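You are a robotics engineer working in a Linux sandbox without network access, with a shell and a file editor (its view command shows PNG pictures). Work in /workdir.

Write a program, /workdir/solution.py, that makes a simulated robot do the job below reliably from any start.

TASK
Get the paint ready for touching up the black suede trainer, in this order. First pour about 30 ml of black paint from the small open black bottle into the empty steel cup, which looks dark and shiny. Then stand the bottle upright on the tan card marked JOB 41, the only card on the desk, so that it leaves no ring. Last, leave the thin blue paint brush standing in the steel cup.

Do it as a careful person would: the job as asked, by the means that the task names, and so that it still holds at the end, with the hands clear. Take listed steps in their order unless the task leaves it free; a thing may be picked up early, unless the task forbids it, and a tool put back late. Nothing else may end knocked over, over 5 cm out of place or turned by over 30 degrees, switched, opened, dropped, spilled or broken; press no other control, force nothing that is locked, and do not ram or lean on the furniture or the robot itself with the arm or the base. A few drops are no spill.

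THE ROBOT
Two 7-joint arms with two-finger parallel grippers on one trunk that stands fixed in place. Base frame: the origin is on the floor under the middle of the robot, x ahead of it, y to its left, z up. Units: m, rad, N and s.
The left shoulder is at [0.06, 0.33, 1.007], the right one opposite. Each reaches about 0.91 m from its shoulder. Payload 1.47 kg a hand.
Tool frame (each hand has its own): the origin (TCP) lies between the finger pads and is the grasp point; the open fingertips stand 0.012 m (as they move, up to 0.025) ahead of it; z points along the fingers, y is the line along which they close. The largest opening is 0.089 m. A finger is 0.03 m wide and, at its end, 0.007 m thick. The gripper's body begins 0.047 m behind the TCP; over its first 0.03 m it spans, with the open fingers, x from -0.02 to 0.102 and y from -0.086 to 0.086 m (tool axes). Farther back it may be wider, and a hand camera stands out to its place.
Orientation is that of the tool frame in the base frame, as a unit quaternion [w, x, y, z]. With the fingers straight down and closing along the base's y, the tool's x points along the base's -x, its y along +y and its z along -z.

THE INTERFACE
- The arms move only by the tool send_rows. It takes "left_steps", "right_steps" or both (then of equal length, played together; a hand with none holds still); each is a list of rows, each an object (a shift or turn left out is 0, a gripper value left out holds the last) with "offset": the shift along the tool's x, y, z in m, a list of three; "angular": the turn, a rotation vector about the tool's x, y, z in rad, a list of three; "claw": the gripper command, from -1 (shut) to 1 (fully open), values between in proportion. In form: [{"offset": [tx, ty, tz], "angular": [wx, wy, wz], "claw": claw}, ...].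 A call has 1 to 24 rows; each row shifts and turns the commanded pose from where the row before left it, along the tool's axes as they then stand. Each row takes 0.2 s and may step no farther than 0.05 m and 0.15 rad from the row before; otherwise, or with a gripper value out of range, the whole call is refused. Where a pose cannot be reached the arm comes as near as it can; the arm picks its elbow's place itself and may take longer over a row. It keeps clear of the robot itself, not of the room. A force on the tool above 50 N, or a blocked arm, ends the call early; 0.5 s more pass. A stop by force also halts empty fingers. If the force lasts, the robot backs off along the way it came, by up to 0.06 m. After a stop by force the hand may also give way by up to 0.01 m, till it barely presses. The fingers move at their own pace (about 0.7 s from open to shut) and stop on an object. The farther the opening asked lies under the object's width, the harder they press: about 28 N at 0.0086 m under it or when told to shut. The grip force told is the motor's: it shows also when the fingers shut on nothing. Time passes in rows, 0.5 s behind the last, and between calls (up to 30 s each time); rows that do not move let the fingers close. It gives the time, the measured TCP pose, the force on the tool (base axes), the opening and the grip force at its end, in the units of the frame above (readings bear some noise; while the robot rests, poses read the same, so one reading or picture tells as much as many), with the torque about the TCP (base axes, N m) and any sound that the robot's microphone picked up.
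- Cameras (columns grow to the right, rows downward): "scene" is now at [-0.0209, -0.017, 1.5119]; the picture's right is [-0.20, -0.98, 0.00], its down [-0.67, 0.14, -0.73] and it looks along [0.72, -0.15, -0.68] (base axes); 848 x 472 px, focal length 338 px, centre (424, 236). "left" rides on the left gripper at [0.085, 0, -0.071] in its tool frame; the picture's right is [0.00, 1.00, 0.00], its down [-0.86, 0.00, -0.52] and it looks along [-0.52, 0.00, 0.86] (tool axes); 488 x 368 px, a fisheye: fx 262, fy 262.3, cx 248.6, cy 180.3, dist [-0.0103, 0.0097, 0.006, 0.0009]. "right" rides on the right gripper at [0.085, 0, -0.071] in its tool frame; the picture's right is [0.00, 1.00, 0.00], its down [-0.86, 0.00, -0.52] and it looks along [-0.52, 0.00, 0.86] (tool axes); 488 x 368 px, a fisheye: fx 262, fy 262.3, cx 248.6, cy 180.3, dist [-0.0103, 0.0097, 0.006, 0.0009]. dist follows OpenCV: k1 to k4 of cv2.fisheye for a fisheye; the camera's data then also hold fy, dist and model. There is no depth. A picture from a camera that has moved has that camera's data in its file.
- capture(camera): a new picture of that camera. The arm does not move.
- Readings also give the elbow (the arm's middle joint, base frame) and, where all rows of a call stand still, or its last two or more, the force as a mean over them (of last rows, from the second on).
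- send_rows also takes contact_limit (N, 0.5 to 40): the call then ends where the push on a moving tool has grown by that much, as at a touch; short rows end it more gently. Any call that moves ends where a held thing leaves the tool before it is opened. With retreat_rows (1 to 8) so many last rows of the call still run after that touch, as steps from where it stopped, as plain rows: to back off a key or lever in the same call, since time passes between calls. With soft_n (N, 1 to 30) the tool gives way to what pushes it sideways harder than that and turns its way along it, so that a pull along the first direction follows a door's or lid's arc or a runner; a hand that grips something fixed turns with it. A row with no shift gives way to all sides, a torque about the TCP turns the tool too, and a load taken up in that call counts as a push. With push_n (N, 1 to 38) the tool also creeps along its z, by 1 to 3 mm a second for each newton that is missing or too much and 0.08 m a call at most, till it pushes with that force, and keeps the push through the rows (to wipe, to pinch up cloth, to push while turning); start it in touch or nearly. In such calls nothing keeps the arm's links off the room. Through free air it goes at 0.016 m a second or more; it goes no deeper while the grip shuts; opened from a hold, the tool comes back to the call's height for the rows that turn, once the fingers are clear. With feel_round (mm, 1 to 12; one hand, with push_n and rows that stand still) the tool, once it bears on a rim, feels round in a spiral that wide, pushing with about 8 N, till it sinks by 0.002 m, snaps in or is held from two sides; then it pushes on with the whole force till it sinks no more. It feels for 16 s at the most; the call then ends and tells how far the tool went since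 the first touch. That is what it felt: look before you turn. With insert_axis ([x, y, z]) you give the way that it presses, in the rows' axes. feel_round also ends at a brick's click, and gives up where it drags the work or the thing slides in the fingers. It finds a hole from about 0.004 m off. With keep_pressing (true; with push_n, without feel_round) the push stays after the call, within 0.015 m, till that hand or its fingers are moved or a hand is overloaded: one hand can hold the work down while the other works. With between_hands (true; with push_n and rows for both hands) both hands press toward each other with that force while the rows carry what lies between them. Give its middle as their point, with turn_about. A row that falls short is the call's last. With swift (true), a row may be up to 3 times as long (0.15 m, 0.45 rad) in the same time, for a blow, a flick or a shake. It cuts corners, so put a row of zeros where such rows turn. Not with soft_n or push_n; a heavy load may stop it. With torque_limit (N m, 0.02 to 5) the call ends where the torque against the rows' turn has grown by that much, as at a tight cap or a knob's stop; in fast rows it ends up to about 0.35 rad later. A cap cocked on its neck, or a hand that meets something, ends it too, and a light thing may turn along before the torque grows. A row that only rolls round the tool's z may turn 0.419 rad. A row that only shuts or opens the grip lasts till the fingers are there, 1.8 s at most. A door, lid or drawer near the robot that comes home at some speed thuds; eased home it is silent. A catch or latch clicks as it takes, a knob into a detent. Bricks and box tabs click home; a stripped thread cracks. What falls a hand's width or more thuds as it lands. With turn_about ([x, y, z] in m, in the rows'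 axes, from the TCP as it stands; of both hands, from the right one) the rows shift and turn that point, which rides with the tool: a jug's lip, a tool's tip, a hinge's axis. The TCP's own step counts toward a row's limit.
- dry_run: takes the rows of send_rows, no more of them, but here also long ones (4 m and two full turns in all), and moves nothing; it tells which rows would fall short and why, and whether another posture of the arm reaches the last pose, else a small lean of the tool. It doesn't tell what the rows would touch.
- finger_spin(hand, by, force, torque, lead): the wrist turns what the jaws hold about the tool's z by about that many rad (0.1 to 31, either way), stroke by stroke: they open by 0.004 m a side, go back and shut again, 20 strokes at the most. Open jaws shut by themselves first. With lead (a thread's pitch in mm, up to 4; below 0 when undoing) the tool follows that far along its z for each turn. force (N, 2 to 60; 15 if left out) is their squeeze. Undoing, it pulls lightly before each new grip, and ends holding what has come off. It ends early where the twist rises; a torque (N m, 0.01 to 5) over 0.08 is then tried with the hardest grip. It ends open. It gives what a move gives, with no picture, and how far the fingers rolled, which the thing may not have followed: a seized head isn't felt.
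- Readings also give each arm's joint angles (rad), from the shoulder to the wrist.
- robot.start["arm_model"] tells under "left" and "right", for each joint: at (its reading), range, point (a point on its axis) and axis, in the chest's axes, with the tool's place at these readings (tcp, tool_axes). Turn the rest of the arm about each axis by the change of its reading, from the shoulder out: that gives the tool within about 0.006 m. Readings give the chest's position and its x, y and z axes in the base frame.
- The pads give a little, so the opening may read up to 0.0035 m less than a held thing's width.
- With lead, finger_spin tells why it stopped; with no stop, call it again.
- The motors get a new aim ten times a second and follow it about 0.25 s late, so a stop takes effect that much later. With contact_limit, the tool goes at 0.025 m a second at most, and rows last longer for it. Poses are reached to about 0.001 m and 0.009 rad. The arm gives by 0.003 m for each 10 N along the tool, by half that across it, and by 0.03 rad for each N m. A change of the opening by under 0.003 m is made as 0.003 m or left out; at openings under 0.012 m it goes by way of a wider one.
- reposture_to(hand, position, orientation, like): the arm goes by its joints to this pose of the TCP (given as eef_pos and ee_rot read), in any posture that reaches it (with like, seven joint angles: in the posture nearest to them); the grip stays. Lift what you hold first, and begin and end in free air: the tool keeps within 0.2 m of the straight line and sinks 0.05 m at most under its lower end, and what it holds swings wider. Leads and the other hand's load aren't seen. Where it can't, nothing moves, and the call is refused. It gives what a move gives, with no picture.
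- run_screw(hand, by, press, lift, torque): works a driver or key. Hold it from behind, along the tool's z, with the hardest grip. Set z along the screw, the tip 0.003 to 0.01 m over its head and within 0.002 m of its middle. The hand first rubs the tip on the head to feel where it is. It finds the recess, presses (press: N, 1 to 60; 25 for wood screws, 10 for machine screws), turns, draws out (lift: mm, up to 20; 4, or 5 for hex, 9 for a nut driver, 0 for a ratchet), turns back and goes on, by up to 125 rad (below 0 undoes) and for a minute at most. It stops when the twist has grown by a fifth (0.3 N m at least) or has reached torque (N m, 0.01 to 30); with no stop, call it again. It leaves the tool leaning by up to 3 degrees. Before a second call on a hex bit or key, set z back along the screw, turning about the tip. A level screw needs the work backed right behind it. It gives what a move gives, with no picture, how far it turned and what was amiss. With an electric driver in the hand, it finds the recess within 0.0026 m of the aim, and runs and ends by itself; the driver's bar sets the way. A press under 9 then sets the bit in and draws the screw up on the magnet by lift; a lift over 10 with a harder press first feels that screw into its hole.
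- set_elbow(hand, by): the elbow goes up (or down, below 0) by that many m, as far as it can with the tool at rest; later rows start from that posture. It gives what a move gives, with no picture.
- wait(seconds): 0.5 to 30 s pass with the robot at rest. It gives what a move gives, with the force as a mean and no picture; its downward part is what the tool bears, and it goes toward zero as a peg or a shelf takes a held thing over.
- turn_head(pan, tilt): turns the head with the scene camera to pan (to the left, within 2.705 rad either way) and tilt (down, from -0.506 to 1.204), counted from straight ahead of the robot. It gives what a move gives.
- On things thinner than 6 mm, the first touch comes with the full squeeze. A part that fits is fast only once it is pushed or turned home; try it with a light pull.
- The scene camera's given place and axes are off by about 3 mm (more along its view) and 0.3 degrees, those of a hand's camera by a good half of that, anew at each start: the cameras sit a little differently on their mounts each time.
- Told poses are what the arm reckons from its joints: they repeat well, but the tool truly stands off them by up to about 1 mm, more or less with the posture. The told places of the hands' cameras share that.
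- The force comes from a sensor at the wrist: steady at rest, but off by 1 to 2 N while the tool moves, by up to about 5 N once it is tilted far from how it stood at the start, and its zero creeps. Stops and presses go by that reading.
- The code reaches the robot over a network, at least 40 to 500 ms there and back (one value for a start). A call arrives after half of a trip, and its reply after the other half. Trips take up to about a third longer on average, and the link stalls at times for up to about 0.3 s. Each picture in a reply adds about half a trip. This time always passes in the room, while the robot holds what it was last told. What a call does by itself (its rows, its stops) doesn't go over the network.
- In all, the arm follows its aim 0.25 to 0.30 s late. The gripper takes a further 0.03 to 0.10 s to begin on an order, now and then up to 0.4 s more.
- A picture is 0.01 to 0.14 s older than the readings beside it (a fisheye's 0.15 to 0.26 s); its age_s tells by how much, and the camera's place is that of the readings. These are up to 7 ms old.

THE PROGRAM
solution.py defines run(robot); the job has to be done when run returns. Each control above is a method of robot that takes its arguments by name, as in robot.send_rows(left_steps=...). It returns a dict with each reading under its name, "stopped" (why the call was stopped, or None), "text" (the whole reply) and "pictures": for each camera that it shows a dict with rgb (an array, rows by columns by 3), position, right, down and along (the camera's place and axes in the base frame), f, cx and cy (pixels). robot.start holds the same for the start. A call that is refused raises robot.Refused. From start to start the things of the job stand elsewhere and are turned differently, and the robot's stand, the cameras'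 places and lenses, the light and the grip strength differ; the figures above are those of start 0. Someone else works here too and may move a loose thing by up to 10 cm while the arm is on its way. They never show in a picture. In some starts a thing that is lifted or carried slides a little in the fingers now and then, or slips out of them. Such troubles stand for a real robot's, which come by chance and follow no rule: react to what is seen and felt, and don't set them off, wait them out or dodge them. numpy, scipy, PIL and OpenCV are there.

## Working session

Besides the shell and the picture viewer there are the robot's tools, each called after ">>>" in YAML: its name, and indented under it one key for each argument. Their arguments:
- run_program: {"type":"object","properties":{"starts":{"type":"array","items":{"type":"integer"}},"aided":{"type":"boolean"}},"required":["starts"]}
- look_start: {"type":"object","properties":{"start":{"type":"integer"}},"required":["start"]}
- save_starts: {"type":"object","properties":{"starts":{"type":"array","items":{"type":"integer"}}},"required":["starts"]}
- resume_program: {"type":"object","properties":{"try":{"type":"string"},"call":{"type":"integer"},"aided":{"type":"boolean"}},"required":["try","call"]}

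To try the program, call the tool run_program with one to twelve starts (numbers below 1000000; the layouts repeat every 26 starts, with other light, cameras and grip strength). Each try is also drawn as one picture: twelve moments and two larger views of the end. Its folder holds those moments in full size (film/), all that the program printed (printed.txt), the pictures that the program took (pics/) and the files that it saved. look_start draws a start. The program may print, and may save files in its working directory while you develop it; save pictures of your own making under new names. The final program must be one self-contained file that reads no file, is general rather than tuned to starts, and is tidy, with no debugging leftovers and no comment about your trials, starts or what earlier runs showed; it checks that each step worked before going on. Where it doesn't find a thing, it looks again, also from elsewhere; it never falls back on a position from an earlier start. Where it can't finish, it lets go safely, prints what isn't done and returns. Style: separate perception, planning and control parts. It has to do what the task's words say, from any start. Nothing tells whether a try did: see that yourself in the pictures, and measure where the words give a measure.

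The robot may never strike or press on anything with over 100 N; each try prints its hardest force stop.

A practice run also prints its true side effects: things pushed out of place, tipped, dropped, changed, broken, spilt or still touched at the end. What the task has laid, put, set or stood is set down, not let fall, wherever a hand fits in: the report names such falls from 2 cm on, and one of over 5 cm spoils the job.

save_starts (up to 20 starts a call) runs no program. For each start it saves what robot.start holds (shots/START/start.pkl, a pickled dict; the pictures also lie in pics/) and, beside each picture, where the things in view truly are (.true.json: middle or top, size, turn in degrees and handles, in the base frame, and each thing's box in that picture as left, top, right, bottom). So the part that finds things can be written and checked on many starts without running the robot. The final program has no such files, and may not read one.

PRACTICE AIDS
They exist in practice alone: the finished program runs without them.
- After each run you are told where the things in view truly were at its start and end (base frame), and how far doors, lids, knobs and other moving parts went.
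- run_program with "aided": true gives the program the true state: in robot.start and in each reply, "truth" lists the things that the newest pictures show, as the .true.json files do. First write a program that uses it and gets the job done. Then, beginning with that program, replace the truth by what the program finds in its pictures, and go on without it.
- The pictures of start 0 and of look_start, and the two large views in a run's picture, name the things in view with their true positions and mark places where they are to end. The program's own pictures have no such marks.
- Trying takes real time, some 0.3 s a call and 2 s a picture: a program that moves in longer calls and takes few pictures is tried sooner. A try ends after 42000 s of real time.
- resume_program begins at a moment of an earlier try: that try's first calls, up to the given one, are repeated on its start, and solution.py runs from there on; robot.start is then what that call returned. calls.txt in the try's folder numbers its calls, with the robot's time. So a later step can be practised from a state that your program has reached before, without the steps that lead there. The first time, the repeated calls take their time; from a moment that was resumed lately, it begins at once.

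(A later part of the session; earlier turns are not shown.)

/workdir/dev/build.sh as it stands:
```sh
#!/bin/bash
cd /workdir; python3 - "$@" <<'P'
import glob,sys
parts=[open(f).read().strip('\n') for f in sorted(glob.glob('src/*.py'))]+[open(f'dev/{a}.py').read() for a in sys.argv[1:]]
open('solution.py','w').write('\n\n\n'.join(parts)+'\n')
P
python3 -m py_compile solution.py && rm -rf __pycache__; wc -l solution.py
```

>>> run_program:
  starts: [228,217,209,221,232,233,220,212,241,210]
  aided: true

```text
start 228: the program ran to its end; ended at 506 s after 263 calls; force stops 0; side effects: steel cup tipped; spilled 29 ml or g; steel cup was pushed out of place; steel cup is still touched; something was spilt; picture: runs/035_start228/film.png
truly, at the start (base frame, m): black paint bottle middle [0.513, 0.316, 0.737], turned 88.0 degrees; steel cup middle [0.527, -0.364, 0.746], turned 140.0 degrees; job board middle [0.883, -0.111, 0.701], turned 98.0 degrees; paint brush middle [0.558, 0.067, 0.712], turned 131.0 degrees; suede trainer middle [0.569, -0.125, 0.756], turned 125.0 degrees; black paint cap middle [0.49, 0.165, 0.709], turned 15.0 degrees; sauce cap middle [0.697, 0.336, 0.902], turned -78.0 degrees; motorbike key middle [0.51, 0.193, 0.705], turned 170.0 degrees
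truly, at the end (base frame, m): black paint bottle middle [0.871, -0.112, 0.739], turned 107.0 degrees; steel cup middle [0.522, -0.402, 0.831], turned -177.0 degrees; job board middle [0.883, -0.111, 0.701], turned 98.0 degrees; paint brush middle [0.558, 0.067, 0.712], turned 131.0 degrees; suede trainer middle [0.569, -0.125, 0.756], turned 125.0 degrees; sauce cap middle [0.697, 0.336, 0.902], turned -78.0 degrees; sauce bottle middle [0.697, 0.336, 0.804], turned -78.0 degrees; ticket button middle [0.754, -0.002, 0.801], slid to -0.0 (shut 0.0, open 0.002)
truly, parts that move: brass key turns from -100 (shut) to 100 (open) degrees: -0 at the start, -0 to -0 on the way, -0 at the end; drawer key turns from -100 (shut) to 100 (open) degrees: 0 at the start, 0 to 0 on the way, 0 at the end; padlock key turns from 0 (shut) to 90 (open) degrees: -0 at the start, -0 to -0 on the way, -0 at the end; padlock shackle turns from 0 (shut) to -180 (open) degrees: -183.6 at the start, -183.6 to -183.6 on the way, -183.6 at the end; ticket button slides from 0 (shut) to 2 (open) mm: -0 at the start, -0 to -0 on the way, -0 at the end; lock button slides from 0 (shut) to 1 (open) mm: -0 at the start, -0 to -0 on the way, -0 at the end; unlock button slides from 0 (shut) to 1 (open) mm: -0 at the start, -0 to -0 on the way, -0 at the end; find button slides from 0 (shut) to 1 (open) mm: -0 at the start, -0 to -0 on the way, -0 at the end
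gauge 0.0 t 182
gauge 0.0 t 242
dip 74.5 True
gauge 14.6 t 283
dip 81.2 True
gauge 23.6 t 325
dip 82.7 True
gauge 26.2 t 367
About 26 ml are in the cup.
dumped at 110

start 217: the program ran to its end; ended at 466 s after 244 calls; force stops 0; side effects: steel cup tipped; spilled 26 ml or g; steel cup was pushed out of place; steel cup is still touched; something was spilt; picture: runs/035_start217/film.png
truly, at the start (base frame, m): black paint bottle middle [0.547, 0.395, 0.737], turned 173.0 degrees; steel cup middle [0.729, -0.302, 0.746], turned 79.0 degrees; job board middle [0.774, -0.16, 0.701], turned 86.0 degrees; paint brush middle [0.558, 0.117, 0.712], turned 131.0 degrees; black paint cap middle [0.49, 0.215, 0.709], turned 15.0 degrees; suede trainer middle [0.569, -0.075, 0.756], turned 125.0 degrees; phone middle [0.554, 0.135, 0.704], turned 1.0 degrees; sauce cap middle [0.697, 0.386, 0.902], turned -78.0 degrees; motorbike key middle [0.51, 0.243, 0.705], turned 170.0 degrees; padlock key middle [0.582, 0.199, 0.713], turned to -0.0 degrees (shut 0.0, open 90.0); key remote middle [0.526, 0.288, 0.707], turned 46.0 degrees; brass key middle [0.565, 0.259, 0.706], turned to -0.0 degrees (shut -100.0, open 100.0); stud box lid middle [0.595, 0.31, 0.728], turned 1.0 degrees; padlock middle [0.632, 0.197, 0.711], turned -3.0 degrees; key bunch middle [0.569, 0.275, 0.703], turned 0.0 degrees; empty sachet middle [0.615, 0.136, 0.701], its own corners [[0.6, 0.113, 0.7], [0.63, 0.114, 0.7], [0.629, 0.159, 0.7], [0.599, 0.158, 0.7]], 100% lying open
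truly, at the end (base frame, m): black paint bottle middle [0.786, -0.159, 0.739], turned 103.0 degrees; steel cup middle [0.73, -0.338, 0.83], turned -168.0 degrees; job board middle [0.774, -0.16, 0.701], turned 86.0 degrees; paint brush middle [0.558, 0.117, 0.712], turned 131.0 degrees; suede trainer middle [0.569, -0.075, 0.756], turned 125.0 degrees; sauce cap middle [0.697, 0.386, 0.902], turned -78.0 degrees; ticket button middle [0.754, 0.048, 0.801], slid to -0.0 (shut 0.0, open 0.002); ticket printer cord middle [0.927, 0.005, 0.731]; sauce bottle middle [0.697, 0.386, 0.804], turned -78.0 degrees; ticket printer middle [0.726, 0.078, 0.751], turned 0.0 degrees; ticket printer plug middle [0.975, 0.018, 0.85], turned 0.0 degrees; flask cap middle [0.802, 0.381, 0.881], turned -78.0 degrees; stud box lid middle [0.595, 0.31, 0.728], turned 1.0 degrees
truly, parts that move: padlock key turns from 0 (shut) to 90 (open) degrees: -0 at the start, -0 to -0 on the way, -0 at the end; brass key turns from -100 (shut) to 100 (open) degrees: -0 at the start, -0 to -0 on the way, -0 at the end; drawer key turns from -100 (shut) to 100 (open) degrees: 0 at the start, 0 to 0 on the way, 0 at the end; padlock shackle turns from 0 (shut) to -180 (open) degrees: -183.6 at the start, -183.6 to -183.6 on the way, -183.6 at the end; ticket button slides from 0 (shut) to 2 (open) mm: -0 at the start, -0 to -0 on the way, -0 at the end; lock button slides from 0 (shut) to 1 (open) mm: -0 at the start, -0 to -0 on the way, -0 at the end; unlock button slides from 0 (shut) to 1 (open) mm: -0 at the start, -0 to -0 on the way, -0 at the end; find button slides from 0 (shut) to 1 (open) mm: -0 at the start, -0 to -0 on the way, -0 at the end
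gauge 0.0 t 186
gauge 0.0 t 247
dip 74.5 True
gauge 15.4 t 295
dip 77.6 True
gauge 26.2 t 337
About 26 ml are in the cup.
dumped at 110

start 209: the program crashed; ended at 353 s after 182 calls; force stops 0; side effects: none; picture: runs/035_start209/film.png
truly, at the start (base frame, m): black paint bottle middle [0.8, 0.37, 0.737], turned -45.0 degrees; steel cup middle [0.388, -0.273, 0.746], turned 48.0 degrees; job board middle [0.689, -0.104, 0.701], turned 117.0 degrees; paint brush middle [0.689, 0.183, 0.712], turned 86.0 degrees; suede trainer middle [0.562, 0.04, 0.756], turned 80.0 degrees
truly, at the end (base frame, m): black paint bottle middle [0.701, -0.098, 0.739], turned -123.0 degrees; steel cup middle [0.388, -0.273, 0.746], turned 48.0 degrees; job board middle [0.689, -0.104, 0.701], turned 117.0 degrees; paint brush middle [0.689, 0.183, 0.712], turned 86.0 degrees
truly, parts that move: padlock key turns from 0 (shut) to 90 (open) degrees: -0 at the start, -0 to -0 on the way, -0 at the end; brass key turns from -100 (shut) to 100 (open) degrees: -0 at the start, -0 to -0 on the way, -0 at the end; drawer key turns from -100 (shut) to 100 (open) degrees: 0 at the start, 0 to 0 on the way, 0 at the end; ticket button slides from 0 (shut) to 2 (open) mm: -0 at the start, -0 to -0 on the way, -0 at the end; lock button slides from 0 (shut) to 1 (open) mm: -0 at the start, -0 to -0 on the way, -0 at the end; unlock button slides from 0 (shut) to 1 (open) mm: -0 at the start, -0 to -0 on the way, -0 at the end; find button slides from 0 (shut) to 1 (open) mm: -0 at the start, -0 to -0 on the way, -0 at the end; key ring turns from -20 (shut) to 150 (open) degrees: -1.2 at the start, -1.2 to -1.2 on the way, -1.2 at the end
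gauge 0.0 t 191
gauge 0.0 t 214
dip 74.5 True
gauge 13.2 t 257
dip 82.0 True
gauge 25.5 t 303
About 25 ml are in the cup.
Traceback (most recent call last):
  File "solution.py", line 1833, in run
    job.attempt(job.pour); sweep(job,'F'); job.attempt(job.stand_on_card); dump_cup(job)
                                                                           ~~~~~~~~^^^^^
  File "solution.py", line 1812, in dump_cup
    above,grip=job.plan(hand,opts,ignoring=['cup']).poses
               ~~~~~~~~^^^^^^^^^^^^^^^^^^^^^^^^^^^^
  File "solution.py", line 1257, in plan
    raise NoWay(f"the {hand.name} hand has no clear way")
<run_path>.NoWay: the right hand has no clear way

start 221: the program ran to its end; ended at 482 s after 221 calls; force stops 0; side effects: steel cup tipped; spilled 26 ml or g; steel cup was pushed out of place; steel cup is still touched; something was spilt; picture: runs/035_start221/film.png
truly, at the start (base frame, m): black paint bottle middle [0.871, 0.441, 0.737], turned -45.0 degrees; steel cup middle [0.455, -0.21, 0.746], turned -31.0 degrees; job board middle [0.851, -0.249, 0.701], turned 170.0 degrees; paint brush middle [0.76, 0.254, 0.712], turned 86.0 degrees; suede trainer middle [0.632, 0.11, 0.756], turned 80.0 degrees
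truly, at the end (base frame, m): black paint bottle middle [0.851, -0.247, 0.739], turned -114.0 degrees; steel cup middle [0.452, -0.252, 0.841], turned 14.0 degrees; job board middle [0.851, -0.249, 0.701], turned 170.0 degrees; paint brush middle [0.76, 0.254, 0.712], turned 86.0 degrees; suede trainer middle [0.632, 0.11, 0.756], turned 80.0 degrees
truly, parts that move: padlock key turns from 0 (shut) to 90 (open) degrees: -0 at the start, -0 to -0 on the way, -0 at the end; ticket button slides from 0 (shut) to 2 (open) mm: -0 at the start, -0 to -0 on the way, -0 at the end; brass key turns from -100 (shut) to 100 (open) degrees: -0 at the start, -0 to -0 on the way, -0 at the end; drawer key turns from -100 (shut) to 100 (open) degrees: 0 at the start, 0 to 0 on the way, 0 at the end; unlock button slides from 0 (shut) to 1 (open) mm: -0 at the start, -0 to -0 on the way, -0 at the end; lock button slides from 0 (shut) to 1 (open) mm: -0 at the start, -0 to -0 on the way, -0 at the end; find button slides from 0 (shut) to 1 (open) mm: -0 at the start, -0 to -0 on the way, -0 at the end; key ring turns from -20 (shut) to 150 (open) degrees: -1.2 at the start, -1.2 to -1.2 on the way, -1.2 at the end
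gauge 0.0 t 211
gauge 0.0 t 238
dip 74.5 True
gauge 11.7 t 286
dip 83.4 True
gauge 22.8 t 334
dip 85.2 True
gauge 24.3 t 380
About 24 ml are in the cup.
dumped at 110

start 232: the program ran to its end; ended at 456 s after 245 calls; force stops 0; side effects: steel cup tipped; spilled 29 ml or g; steel cup was pushed out of place; steel cup is still touched; something was spilt; picture: runs/035_start232/film.png
truly, at the start (base frame, m): black paint bottle middle [0.552, 0.344, 0.737], turned -39.0 degrees; steel cup middle [0.504, -0.484, 0.746], turned 69.0 degrees; job board middle [0.839, -0.181, 0.701], turned -157.0 degrees; paint brush middle [0.558, 0.067, 0.712], turned 131.0 degrees; phone middle [0.554, 0.085, 0.704], turned 1.0 degrees; black paint cap middle [0.49, 0.165, 0.709], turned 15.0 degrees; padlock key middle [0.582, 0.149, 0.713], turned to -0.0 degrees (shut 0.0, open 90.0); suede trainer middle [0.569, -0.125, 0.756], turned 125.0 degrees; motorbike key middle [0.51, 0.193, 0.705], turned 170.0 degrees; empty sachet middle [0.615, 0.086, 0.701], its own corners [[0.6, 0.063, 0.7], [0.63, 0.064, 0.7], [0.629, 0.109, 0.7], [0.599, 0.108, 0.7]], 100% lying open; padlock middle [0.632, 0.147, 0.711], turned -3.0 degrees; find button middle [0.524, 0.234, 0.714], slid to -0.0 (shut 0.0, open 0.001); ticket button middle [0.754, -0.002, 0.801], slid to -0.0 (shut 0.0, open 0.002); brass key middle [0.565, 0.209, 0.706], turned to -0.0 degrees (shut -100.0, open 100.0); unlock button middle [0.532, 0.242, 0.714], slid to -0.0 (shut 0.0, open 0.001); key remote middle [0.526, 0.238, 0.707], turned 46.0 degrees
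truly, at the end (base frame, m): black paint bottle middle [0.845, -0.182, 0.739], turned -107.0 degrees; steel cup middle [0.486, -0.511, 0.832], turned 179.0 degrees; job board middle [0.839, -0.181, 0.701], turned -157.0 degrees; paint brush middle [0.558, 0.067, 0.712], turned 131.0 degrees; sauce cap middle [0.697, 0.336, 0.902], turned -78.0 degrees; suede trainer middle [0.569, -0.125, 0.756], turned 125.0 degrees; sauce bottle middle [0.697, 0.336, 0.804], turned -78.0 degrees
truly, parts that move: padlock key turns from 0 (shut) to 90 (open) degrees: -0 at the start, -0 to -0 on the way, -0 at the end; find button slides from 0 (shut) to 1 (open) mm: -0 at the start, -0 to -0 on the way, -0 at the end; ticket button slides from 0 (shut) to 2 (open) mm: -0 at the start, -0 to -0 on the way, -0 at the end; brass key turns from -100 (shut) to 100 (open) degrees: -0 at the start, -0 to -0 on the way, -0 at the end; unlock button slides from 0 (shut) to 1 (open) mm: -0 at the start, -0 to -0 on the way, -0 at the end; lock button slides from 0 (shut) to 1 (open) mm: -0 at the start, -0 to -0 on the way, -0 at the end; drawer key turns from -100 (shut) to 100 (open) degrees: 0 at the start, 0 to 0 on the way, 0 at the end; padlock shackle turns from 0 (shut) to -180 (open) degrees: -183.6 at the start, -183.6 to -183.6 on the way, -183.6 at the end
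gauge 0.0 t 186
Trouble: the right hand was stopped: stopped in row 4 (right hand): the arm was blocked (arm near the robot's body); the commanded pose is now the measured one.
Trouble: the right hand was stopped: stopped in row 3 (right hand): the arm was blocked (arm near the robot's body); the commanded pose is now the measured one.
Trouble: the right hand was stopped: stopped in row 3 (right hand): the arm was blocked (arm near the robot's body); the commanded pose is now the measured one.
Trouble: the right hand was stopped: stopped in row 3 (right hand): the arm was blocked (arm near the robot's body); the commanded pose is now the measured one.
Trouble: the right hand was stopped: stopped in row 3 (right hand): the arm was blocked (arm near the robot's body); the commanded pose is now the measured one.
gauge 0.0 t 251
dip 74.5 True
gauge 14.6 t 293
dip 81.7 True
gauge 25.9 t 335
About 26 ml are in the cup.
dumped at 110

start 233: the program ran to its end; ended at 767 s after 408 calls; force stops 0; side effects: steel cup tipped; spilled 26 ml or g; steel cup was pushed out of place; steel cup is still touched; something was spilt; picture: runs/035_start233/film.png
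truly, at the start (base frame, m): black paint bottle middle [0.557, 0.34, 0.737], turned 12.0 degrees; steel cup middle [0.691, -0.417, 0.746], turned -137.0 degrees; job board middle [0.894, -0.162, 0.701], turned 39.0 degrees; paint brush middle [0.558, 0.067, 0.712], turned 131.0 degrees; black paint cap middle [0.49, 0.165, 0.709], turned 15.0 degrees; phone middle [0.554, 0.085, 0.704], turned 1.0 degrees; suede trainer middle [0.569, -0.125, 0.756], turned 125.0 degrees; motorbike key middle [0.51, 0.193, 0.705], turned 170.0 degrees; padlock key middle [0.582, 0.149, 0.713], turned to -0.0 degrees (shut 0.0, open 90.0)
truly, at the end (base frame, m): black paint bottle middle [0.89, -0.151, 0.739], turned -138.0 degrees; steel cup middle [0.677, -0.453, 0.831], turned 18.0 degrees; job board middle [0.894, -0.162, 0.701], turned 39.0 degrees; paint brush middle [0.558, 0.067, 0.712], turned 131.0 degrees; suede trainer middle [0.569, -0.125, 0.756], turned 125.0 degrees; sauce cap middle [0.697, 0.336, 0.902], turned -78.0 degrees; sauce bottle middle [0.697, 0.336, 0.804], turned -78.0 degrees; ticket button middle [0.754, -0.002, 0.801], slid to -0.0 (shut 0.0, open 0.002)
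truly, parts that move: padlock key turns from 0 (shut) to 90 (open) degrees: -0 at the start, -0 to -0 on the way, -0 at the end; brass key turns from -100 (shut) to 100 (open) degrees: -0 at the start, -0 to -0 on the way, -0 at the end; drawer key turns from -100 (shut) to 100 (open) degrees: 0 at the start, 0 to 0 on the way, 0 at the end; padlock shackle turns from 0 (shut) to -180 (open) degrees: -183.6 at the start, -183.6 to -183.6 on the way, -183.6 at the end; ticket button slides from 0 (shut) to 2 (open) mm: -0 at the start, -0 to -0 on the way, -0 at the end; lock button slides from 0 (shut) to 1 (open) mm: -0 at the start, -0 to -0 on the way, -0 at the end; unlock button slides from 0 (shut) to 1 (open) mm: -0 at the start, -0 to -0 on the way, -0 at the end; find button slides from 0 (shut) to 1 (open) mm: -0 at the start, -0 to -0 on the way, -0 at the end
gauge 0.0 t 199
Trouble: the paint's level in the cup does not show.
Trouble: the paint's level in the cup does not show.
gauge 0.0 t 541
dip 74.5 True
gauge 18.7 t 584
dip 79.1 True
gauge 24.7 t 629
About 25 ml are in the cup.
dumped at 110

start 220: the program crashed; ended at 567 s after 335 calls; force stops 0; side effects: none; picture: runs/035_start220/film.png
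truly, at the start (base frame, m): black paint bottle middle [0.561, 0.397, 0.737], turned 87.0 degrees; steel cup middle [0.625, -0.433, 0.746], turned 175.0 degrees; job board middle [0.822, -0.192, 0.701], turned 10.0 degrees; paint brush middle [0.558, 0.117, 0.712], turned 131.0 degrees; phone middle [0.554, 0.135, 0.704], turned 1.0 degrees; suede trainer middle [0.569, -0.075, 0.756], turned 125.0 degrees; black paint cap middle [0.49, 0.215, 0.709], turned 15.0 degrees; padlock key middle [0.582, 0.199, 0.713], turned to -0.0 degrees (shut 0.0, open 90.0); motorbike key middle [0.51, 0.243, 0.705], turned 170.0 degrees; empty sachet middle [0.615, 0.136, 0.701], its own corners [[0.6, 0.113, 0.7], [0.63, 0.114, 0.7], [0.629, 0.159, 0.7], [0.599, 0.158, 0.7]], 100% lying open; brass key middle [0.565, 0.259, 0.706], turned to -0.0 degrees (shut -100.0, open 100.0); padlock middle [0.632, 0.197, 0.711], turned -3.0 degrees; key remote middle [0.526, 0.288, 0.707], turned 46.0 degrees
truly, at the end (base frame, m): black paint bottle middle [0.821, -0.187, 0.739], turned 15.0 degrees; steel cup middle [0.621, -0.432, 0.746], turned 175.0 degrees; job board middle [0.822, -0.192, 0.701], turned 10.0 degrees; paint brush middle [0.558, 0.117, 0.712], turned 131.0 degrees; sauce cap middle [0.697, 0.386, 0.902], turned -78.0 degrees; suede trainer middle [0.569, -0.075, 0.756], turned 125.0 degrees; sauce bottle middle [0.697, 0.386, 0.804], turned -78.0 degrees; flask cap middle [0.802, 0.381, 0.881], turned -78.0 degrees; stud box lid middle [0.595, 0.31, 0.728], turned 1.0 degrees
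truly, parts that move: padlock key turns from 0 (shut) to 90 (open) degrees: -0 at the start, -0 to -0 on the way, -0 at the end; brass key turns from -100 (shut) to 100 (open) degrees: -0 at the start, -0 to -0 on the way, -0 at the end; drawer key turns from -100 (shut) to 100 (open) degrees: 0 at the start, 0 to 0 on the way, 0 at the end; padlock shackle turns from 0 (shut) to -180 (open) degrees: -183.6 at the start, -183.6 to -183.6 on the way, -183.6 at the end; ticket button slides from 0 (shut) to 2 (open) mm: -0 at the start, -0 to -0 on the way, -0 at the end; lock button slides from 0 (shut) to 1 (open) mm: -0 at the start, -0 to -0 on the way, -0 at the end; unlock button slides from 0 (shut) to 1 (open) mm: -0 at the start, -0 to -0 on the way, -0 at the end; find button slides from 0 (shut) to 1 (open) mm: -0 at the start, -0 to -0 on the way, -0 at the end
gauge 0.0 t 182
gauge 0.0 t 241
gauge 0.0 t 310
dip 74.5 True
gauge 15.0 t 353
dip 78.4 True
gauge 19.8 t 392
dip 77.9 True
gauge 19.8 t 430
dip 81.5 True
gauge 25.9 t 472
About 26 ml are in the cup.
Traceback (most recent call last):
  File "solution.py", line 1833, in run
    job.attempt(job.pour); sweep(job,'F'); job.attempt(job.stand_on_card); dump_cup(job)
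                                                                           ~~~~~~~~^^^^^
  File "solution.py", line 1815, in dump_cup
    hand.travel([grip.raised_to(job.desk.z+0.2)],GENTLE)
    ~~~~~~~~~~~^^^^^^^^^^^^^^^^^^^^^^^^^^^^^^^^^^^^^^^^^
  File "solution.py", line 1165, in travel
    self.wait(0.8)
    ~~~~~~~~~^^^^^
  File "solution.py", line 1209, in wait
    self._check_load()
    ~~~~~~~~~~~~~~~~^^
  File "solution.py", line 1151, in _check_load
    raise Slipped(f"the {self.name} hand lost what it held")
<run_path>.Slipped: the right hand lost what it held

start 212: the program crashed; ended at 797 s after 366 calls; force stops 0; side effects: black paint tipped; spilled 32 ml or g; black paint was dropped, not set down; something was spilt; picture: runs/035_start212/film.png
truly, at the start (base frame, m): black paint bottle middle [0.6, 0.344, 0.737], turned -69.0 degrees; steel cup middle [0.557, -0.474, 0.746], turned 33.0 degrees; job board middle [0.889, -0.256, 0.701], turned 135.0 degrees; paint brush middle [0.558, 0.067, 0.712], turned 131.0 degrees; phone middle [0.554, 0.085, 0.704], turned 1.0 degrees; suede trainer middle [0.569, -0.125, 0.756], turned 125.0 degrees; black paint cap middle [0.49, 0.165, 0.709], turned 15.0 degrees; padlock key middle [0.582, 0.149, 0.713], turned to -0.0 degrees (shut 0.0, open 90.0); ticket button middle [0.754, -0.002, 0.801], slid to -0.0 (shut 0.0, open 0.002); empty sachet middle [0.615, 0.086, 0.701], its own corners [[0.6, 0.063, 0.7], [0.63, 0.064, 0.7], [0.629, 0.109, 0.7], [0.599, 0.108, 0.7]], 100% lying open; motorbike key middle [0.51, 0.193, 0.705], turned 170.0 degrees; padlock middle [0.632, 0.147, 0.711], turned -3.0 degrees; brass key middle [0.565, 0.209, 0.706], turned to -0.0 degrees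 (shut -100.0, open 100.0); sauce cap middle [0.697, 0.336, 0.902], turned -78.0 degrees; ticket printer middle [0.726, 0.028, 0.751], turned 0.0 degrees; key remote middle [0.526, 0.238, 0.707], turned 46.0 degrees
truly, at the end (base frame, m): black paint bottle middle [0.546, 0.313, 0.724], turned -62.0 degrees; steel cup middle [0.557, -0.474, 0.746], turned 33.0 degrees; job board middle [0.889, -0.256, 0.701], turned 135.0 degrees; paint brush middle [0.558, 0.067, 0.712], turned 131.0 degrees; sauce cap middle [0.697, 0.336, 0.902], turned -78.0 degrees; sauce bottle middle [0.697, 0.336, 0.804], turned -78.0 degrees
truly, parts that move: padlock key turns from 0 (shut) to 90 (open) degrees: -0 at the start, -0 to -0 on the way, -0 at the end; ticket button slides from 0 (shut) to 2 (open) mm: -0 at the start, -0 to -0 on the way, -0 at the end; brass key turns from -100 (shut) to 100 (open) degrees: -0 at the start, -0 to -0 on the way, -0 at the end; drawer key turns from -100 (shut) to 100 (open) degrees: 0 at the start, 0 to 0 on the way, 0 at the end; padlock shackle turns from 0 (shut) to -180 (open) degrees: -183.6 at the start, -183.6 to -183.6 on the way, -183.6 at the end; lock button slides from 0 (shut) to 1 (open) mm: -0 at the start, -0 to -0 on the way, -0 at the end; unlock button slides from 0 (shut) to 1 (open) mm: -0 at the start, -0 to -0 on the way, -0 at the end; find button slides from 0 (shut) to 1 (open) mm: -0 at the start, -0 to -0 on the way, -0 at the end
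Trouble: the left hand lost what it held.
Trouble: the left hand has no clear way.
Trouble: the left hand has no clear way.
Trouble: the left hand has no clear way.
Trouble: the left hand has no clear way.
Trouble: the left hand has no clear way.
Trouble: the left hand has no clear way.
Trouble: the left hand has no clear way.
Traceback (most recent call last):
  File "solution.py", line 1833, in run
    job.attempt(job.pour); sweep(job,'F'); job.attempt(job.stand_on_card); dump_cup(job)
                           ~~~~~^^^^^^^^^
  File "solution.py", line 1824, in sweep
    o=job.plan(hand,gauge_options(hand.chain,job.held,job.cup)[k:k+1])
                                  ^^^^^^^^^^
AttributeError: 'NoneType' object has no attribute 'chain'

start 241: the program ran to its end; ended at 521 s after 265 calls; force stops 0; side effects: steel cup tipped; spilled 32 ml or g; steel cup was pushed out of place; steel cup is still touched; something was spilt; picture: runs/035_start241/film.png
truly, at the start (base frame, m): black paint bottle middle [0.53, 0.377, 0.737], turned 164.0 degrees; steel cup middle [0.509, -0.343, 0.746], turned -54.0 degrees; job board middle [0.848, -0.091, 0.701], turned 139.0 degrees; paint brush middle [0.558, 0.117, 0.712], turned 131.0 degrees; black paint cap middle [0.49, 0.215, 0.709], turned 15.0 degrees; suede trainer middle [0.569, -0.075, 0.756], turned 125.0 degrees; phone middle [0.554, 0.135, 0.704], turned 1.0 degrees; motorbike key middle [0.51, 0.243, 0.705], turned 170.0 degrees; padlock key middle [0.582, 0.199, 0.713], turned to -0.0 degrees (shut 0.0, open 90.0); key remote middle [0.526, 0.288, 0.707], turned 46.0 degrees; brass key middle [0.565, 0.259, 0.706], turned to -0.0 degrees (shut -100.0, open 100.0);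 empty sachet middle [0.615, 0.136, 0.701], its own corners [[0.6, 0.113, 0.7], [0.63, 0.114, 0.7], [0.629, 0.159, 0.7], [0.599, 0.158, 0.7]], 100% lying open; key bunch middle [0.569, 0.275, 0.703], turned 0.0 degrees; padlock middle [0.632, 0.197, 0.711], turned -3.0 degrees
truly, at the end (base frame, m): black paint bottle middle [0.863, -0.076, 0.739], turned 147.0 degrees; steel cup middle [0.488, -0.372, 0.832], turned -17.0 degrees; job board middle [0.848, -0.091, 0.701], turned 139.0 degrees; paint brush middle [0.558, 0.117, 0.712], turned 131.0 degrees; suede trainer middle [0.569, -0.075, 0.756], turned 125.0 degrees; sauce cap middle [0.697, 0.386, 0.902], turned -78.0 degrees; sauce bottle middle [0.697, 0.386, 0.804], turned -78.0 degrees; flask cap middle [0.802, 0.381, 0.881], turned -78.0 degrees; stud box lid middle [0.595, 0.31, 0.728], turned 1.0 degrees; lock button middle [0.539, 0.3, 0.714], slid to -0.0 (shut 0.0, open 0.001); unlock button middle [0.532, 0.292, 0.714], slid to -0.0 (shut 0.0, open 0.001); find button middle [0.524, 0.284, 0.714], slid to -0.0 (shut 0.0, open 0.001)
truly, parts that move: padlock key turns from 0 (shut) to 90 (open) degrees: -0 at the start, -0 to -0 on the way, -0 at the end; brass key turns from -100 (shut) to 100 (open) degrees: -0 at the start, -0 to -0 on the way, -0 at the end; drawer key turns from -100 (shut) to 100 (open) degrees: 0 at the start, 0 to 0 on the way, 0 at the end; padlock shackle turns from 0 (shut) to -180 (open) degrees: -183.6 at the start, -183.6 to -183.6 on the way, -183.6 at the end; ticket button slides from 0 (shut) to 2 (open) mm: -0 at the start, -0 to -0 on the way, -0 at the end; lock button slides from 0 (shut) to 1 (open) mm: -0 at the start, -0 to -0 on the way, -0 at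 the end; unlock button slides from 0 (shut) to 1 (open) mm: -0 at the start, -0 to -0 on the way, -0 at the end; find button slides from 0 (shut) to 1 (open) mm: -0 at the start, -0 to -0 on the way, -0 at the end
gauge 0.0 t 188
gauge 0.0 t 251
dip 74.5 True
gauge 8.7 t 296
dip 85.5 True
gauge 23.2 t 343
dip 87.3 True
gauge 27.0 t 388
About 27 ml are in the cup.
dumped at 110

start 210: the program ran to its end; ended at 568 s after 277 calls; force stops 0; side effects: steel cup tipped; spilled 29 ml or g; steel cup was pushed out of place; steel cup is still touched; something was spilt; picture: runs/035_start210/film.png
truly, at the start (base frame, m): black paint bottle middle [0.8, 0.441, 0.737], turned -45.0 degrees; steel cup middle [0.506, -0.225, 0.746], turned -148.0 degrees; job board middle [0.773, -0.237, 0.701], turned -150.0 degrees; paint brush middle [0.689, 0.254, 0.712], turned 86.0 degrees; suede trainer middle [0.562, 0.11, 0.756], turned 80.0 degrees
truly, at the end (base frame, m): black paint bottle middle [0.77, -0.235, 0.739], turned 112.0 degrees; steel cup middle [0.486, -0.192, 0.831], turned -135.0 degrees; job board middle [0.773, -0.237, 0.701], turned -150.0 degrees; paint brush middle [0.689, 0.254, 0.712], turned 86.0 degrees; suede trainer middle [0.562, 0.11, 0.756], turned 80.0 degrees; ticket button middle [0.779, 0.067, 0.801], slid to -0.0 (shut 0.0, open 0.002); ticket printer cord middle [0.871, -0.086, 0.731]; ticket printer plug middle [0.914, -0.111, 0.85], turned -45.0 degrees; ticket printer middle [0.781, 0.108, 0.751], turned -45.0 degrees
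truly, parts that move: ticket button slides from 0 (shut) to 2 (open) mm: -0 at the start, -0 to -0 on the way, -0 at the end; padlock key turns from 0 (shut) to 90 (open) degrees: -0 at the start, -0 to -0 on the way, -0 at the end; brass key turns from -100 (shut) to 100 (open) degrees: -0 at the start, -0 to -0 on the way, -0 at the end; drawer key turns from -100 (shut) to 100 (open) degrees: 0 at the start, 0 to 0 on the way, 0 at the end; lock button slides from 0 (shut) to 1 (open) mm: -0 at the start, -0 to -0 on the way, -0 at the end; unlock button slides from 0 (shut) to 1 (open) mm: -0 at the start, -0 to -0 on the way, -0 at the end; find button slides from 0 (shut) to 1 (open) mm: -0 at the start, -0 to -0 on the way, -0 at the end; key ring turns from -20 (shut) to 150 (open) degrees: -1.2 at the start, -1.2 to -1.2 on the way, -1.2 at the end
gauge 0.0 t 199
gauge 0.0 t 269
gauge 0.0 t 336
dip 74.5 True
gauge 18.0 t 380
dip 79.0 True
gauge 25.5 t 425
About 25 ml are in the cup.
dumped at 110
```

```bash
cd /workdir; dev/build.sh trace; echo ---233; grep -n "VIEW.*\(view_into\|sweep\|look_around\)\|find_ring\|TROUBLE\|GAUGE" runs/035_start233/log.txt | sed 's/black paint bottle.*//' | cut -c1-110 | paste - - | head -32; echo ---232; grep -n -B6 -A12 -m1 "arm was blocked" runs/035_start232/log.txt | grep -v TEXT | sed 's/F\[[^]]*\]//' | cut -c1-170; echo ---212; grep -n -B9 -A3 -m1 "held thing left" runs/035_start212/log.txt | cut -c1-230
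```

```text
1806 solution.py
---233
49:   find_ring [0.5577 0.3373 0.7003]	104:   find_ring [ 0.4951 -0.2898  0.7003]
116:  VIEW 28 right look_around_load  	117:   find_ring [ 0.6913 -0.4145  0.7003]
122:  VIEW 29 right view_into_cup  	125:   find_ring [ 0.6918 -0.4157  0.7003]
126:GAUGE 0.0 most 70	133:  VIEW 30 right sweep E2 
141:  VIEW 31 right sweep E5 	148:  VIEW 32 right sweep E8 
159:TROUBLE the right hand has no clear way ['attempt', 'goes_through', '<lambda>', 'sweep', 'plan']	163:  VIEW 33 right look_around_load  
164:   find_ring [ 0.6892 -0.4149  0.7003]	169:  VIEW 34 right view_into_cup  
172:   find_ring None	176:  VIEW 35 right look_around_load  
177:   find_ring [ 0.6873 -0.4164  0.7003]	182:  VIEW 36 right view_into_cup  
185:   find_ring None	188:  VIEW 37 right look_around_load  
189:   find_ring [ 0.6865 -0.4163  0.7003]	194:  VIEW 38 right view_into_cup  
197:   find_ring None	200:  VIEW 39 right look_around_load  
201:   find_ring [ 0.6871 -0.416   0.7003]	206:  VIEW 40 right view_into_cup  
209:   find_ring None	212:  VIEW 41 right look_around_load  
213:   find_ring [ 0.6873 -0.4159  0.7003]	214:TROUBLE the paint's level in the cup does not show ['attempt', 'goes_through', 'pour', 'rl', 'read_level']
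220:  VIEW 42 right look_around_load  	221:   find_ring [ 0.687  -0.4164  0.7003]
226:  VIEW 43 right view_into_cup  	229:   find_ring None
232:  VIEW 44 right look_around_load  	233:   find_ring [ 0.6867 -0.4163  0.7003]
238:  VIEW 45 right view_into_cup  	241:   find_ring None
244:  VIEW 46 right look_around_load  	245:   find_ring [ 0.6871 -0.4165  0.7003]
250:  VIEW 47 right view_into_cup  	253:   find_ring None
256:  VIEW 48 right look_around_load  	257:   find_ring [ 0.6868 -0.4164  0.7003]
262:  VIEW 49 right view_into_cup  	265:   find_ring None
268:  VIEW 50 right look_around_load  	269:   find_ring [ 0.6869 -0.4161  0.7003]
270:TROUBLE the paint's level in the cup does not show ['attempt', 'goes_through', 'pour', 'rl', 'read_level']	367:   find_ring [ 0.4983 -0.325   0.7003]
378:  VIEW 73 right look_around_load  	379:   find_ring [ 0.6925 -0.4171  0.7003]
384:  VIEW 74 right view_into_cup  	387:   find_ring [ 0.6924 -0.4177  0.7003]
388:GAUGE 0.0 most 70.0	395:   find_ring [ 0.6916 -0.4178  0.7003]
415:  VIEW 79 right view_into_cup  	418:   find_ring [ 0.6927 -0.4173  0.7003]
420:GAUGE 18.7 most 30.0	427:   find_ring [ 0.6921 -0.4174  0.7003]
447:  VIEW 84 right view_into_cup  	450:   find_ring [ 0.6922 -0.4168  0.7003]
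452:GAUGE 24.7 most 31.3	458:  VIEW 85 right sweep F2 
---232
137-209.4 r wait p[ 0.4448 -0.446   0.7895] w0.0468  q[-0.66  0.59  0.68  2.84  0.67 -1.19 -0.22] 
138-  VIEW 31 right sweep E5 black paint bottle[0.445, -0.446, 0.794]t1 steel cup[0.504, -0.484, 0.746]t0 paint brush[0.558, 0.067, 0.712]t22
139-212.2 r send_rows p[ 0.4446 -0.447   0.8577] w0.0468  q[-0.71  0.14  0.83  2.92  0.86 -0.83 -0.23] 
140-   refit_bottle (array([ 29.9,  -3.3, -25.7]), 'tilt', 0.9, array([ 0.4468, -0.4433,  0.792 ]))
141-   ranked (2, 1, -1.57)
142-213.5 r set_elbow p[ 0.4449 -0.4466  0.8574] w0.0468  q[-1.06  0.28  1.2   2.89  0.93 -0.94 -0.38] 
143:215.3 r send_rows p[ 0.4444 -0.4524  0.8576] w0.0468  q[-0.98  0.14  0.99  2.96  0.66 -0.84 -0.22] stopped in row 4 (right hand): the arm was blocked (arm near the ro
145-left_eef_pos: [0.4475, 0.5603, 1.0583]
146-left_ee_rot: [0.003, 0.953, 0.003, 0.302]
147-left_wrist_force: [-0.3, 0.2, 0.0]
148-left_ft_torque: [-0.02, -0.07, -0.03]
149-left_gripper_width: 0.0703
150-left_grasp_force: 0.0
151-left_joint angles: [-2.087, 1.607, 2.217, 2.307, -1.309, 1.471, 0.291]
152-left_elbow: [-0.0491, 0.606, 1.028]
153-right_eef_pos: [0.4444, -0.4524, 0.8576]
154-right_ee_rot: [0.109, 0.88, -0.229, 0.401]
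155-right_wrist_force: [0.9, 0.5, -0.7]
---212
48-  VIEW 21 left pick_bottle  black paint bottle[0.6, 0.344, 0.737]t0 steel cup[0.557, -0.474, 0.746]t0 paint brush[0.558, 0.067, 0.712]t22
49-   find_ring [0.5982 0.3428 0.6971]
50-112.8 l send_rows p[0.5986 0.3425 0.8172] w0.0700 F[-0.1, 0.0, 0.2] q[-1.43  1.38  1.37  1.98 -0.78  0.85 -1.11] 
51-117.1 l send_rows p[0.5983 0.3426 0.7413] w0.0700 F[-0.3, 0.0, 0.1] q[-1.38  1.46  1.23  1.95 -0.87  0.76 -1.16] 
52-  VIEW 22 left grip_bottle  black paint bottle[0.6, 0.344, 0.737]t0 steel cup[0.557, -0.474, 0.746]t0 paint brush[0.558, 0.067, 0.712]t22
53-   refit_bottle (array([ 17.8,  -0.6, -23.4]), 'tilt', 0.0, array([0.5981, 0.3455, 0.7336]))
54-119.7 l send_rows p[0.5982 0.3428 0.7417] w0.0476 F[-0.43, -0.12, 0.19] q[-1.38  1.46  1.24  1.95 -0.87  0.76 -1.16] 
55-  VIEW 23 left grip_bottle  black paint bottle[0.598, 0.343, 0.737]t0 steel cup[0.557, -0.474, 0.746]t0 paint brush[0.558, 0.067, 0.712]t22
56-   refit_bottle (array([ 18.7,   1.4, -23.3]), 'tilt', 0.0, array([0.5963, 0.3444, 0.7345]))
57:124.0 l send_rows p[0.5982 0.343  0.8632] w0.0048 F[0.0, -0.1, 0.0] q[-1.45  1.33  1.46  1.99 -0.73  0.9  -1.08] stopped in row 15 (left hand): the held thing left the tool; the commanded pose is now the measured one thud
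58-   TEXT time_s: 124.0
59-left_eef_pos: [0.5982, 0.343, 0.8632]
60-left_ee_rot: [0.222, 0.744, -0.557, 0.295]
```

```bash
cd /workdir; ls; wc -l src/*.py; cat dev/build.sh; cat dev/ed.py
```

```text
dev
pics
runs
shots
solution.py
src
start0
  141 src/a_head.py
  508 src/b_perception.py
  419 src/c_planning.py
  668 src/d_control.py
 1736 total
#!/bin/bash
cd /workdir; python3 - "$@" <<'P'
import glob,sys
parts=[open(f).read().strip('\n') for f in sorted(glob.glob('src/*.py'))]+[open(f'dev/{a}.py').read() for a in sys.argv[1:]]
open('solution.py','w').write('\n\n\n'.join(parts)+'\n')
P
python3 -m py_compile solution.py && rm -rf __pycache__; wc -l solution.py
A,B,C,D=['/workdir/src/'+f for f in('a_head.py','b_perception.py','c_planning.py','d_control.py')]
def sub(f,a,b,cnt=1):
    s=open(f).read(); assert a in s,(f,a); open(f,'w').write(s.replace(a,b,cnt))
def between(f,a,b,new):
    s=open(f).read(); i=s.index(a); j=s.index(b,i) if b else len(s); open(f,'w').write(s[:i]+new+s[j:])
```

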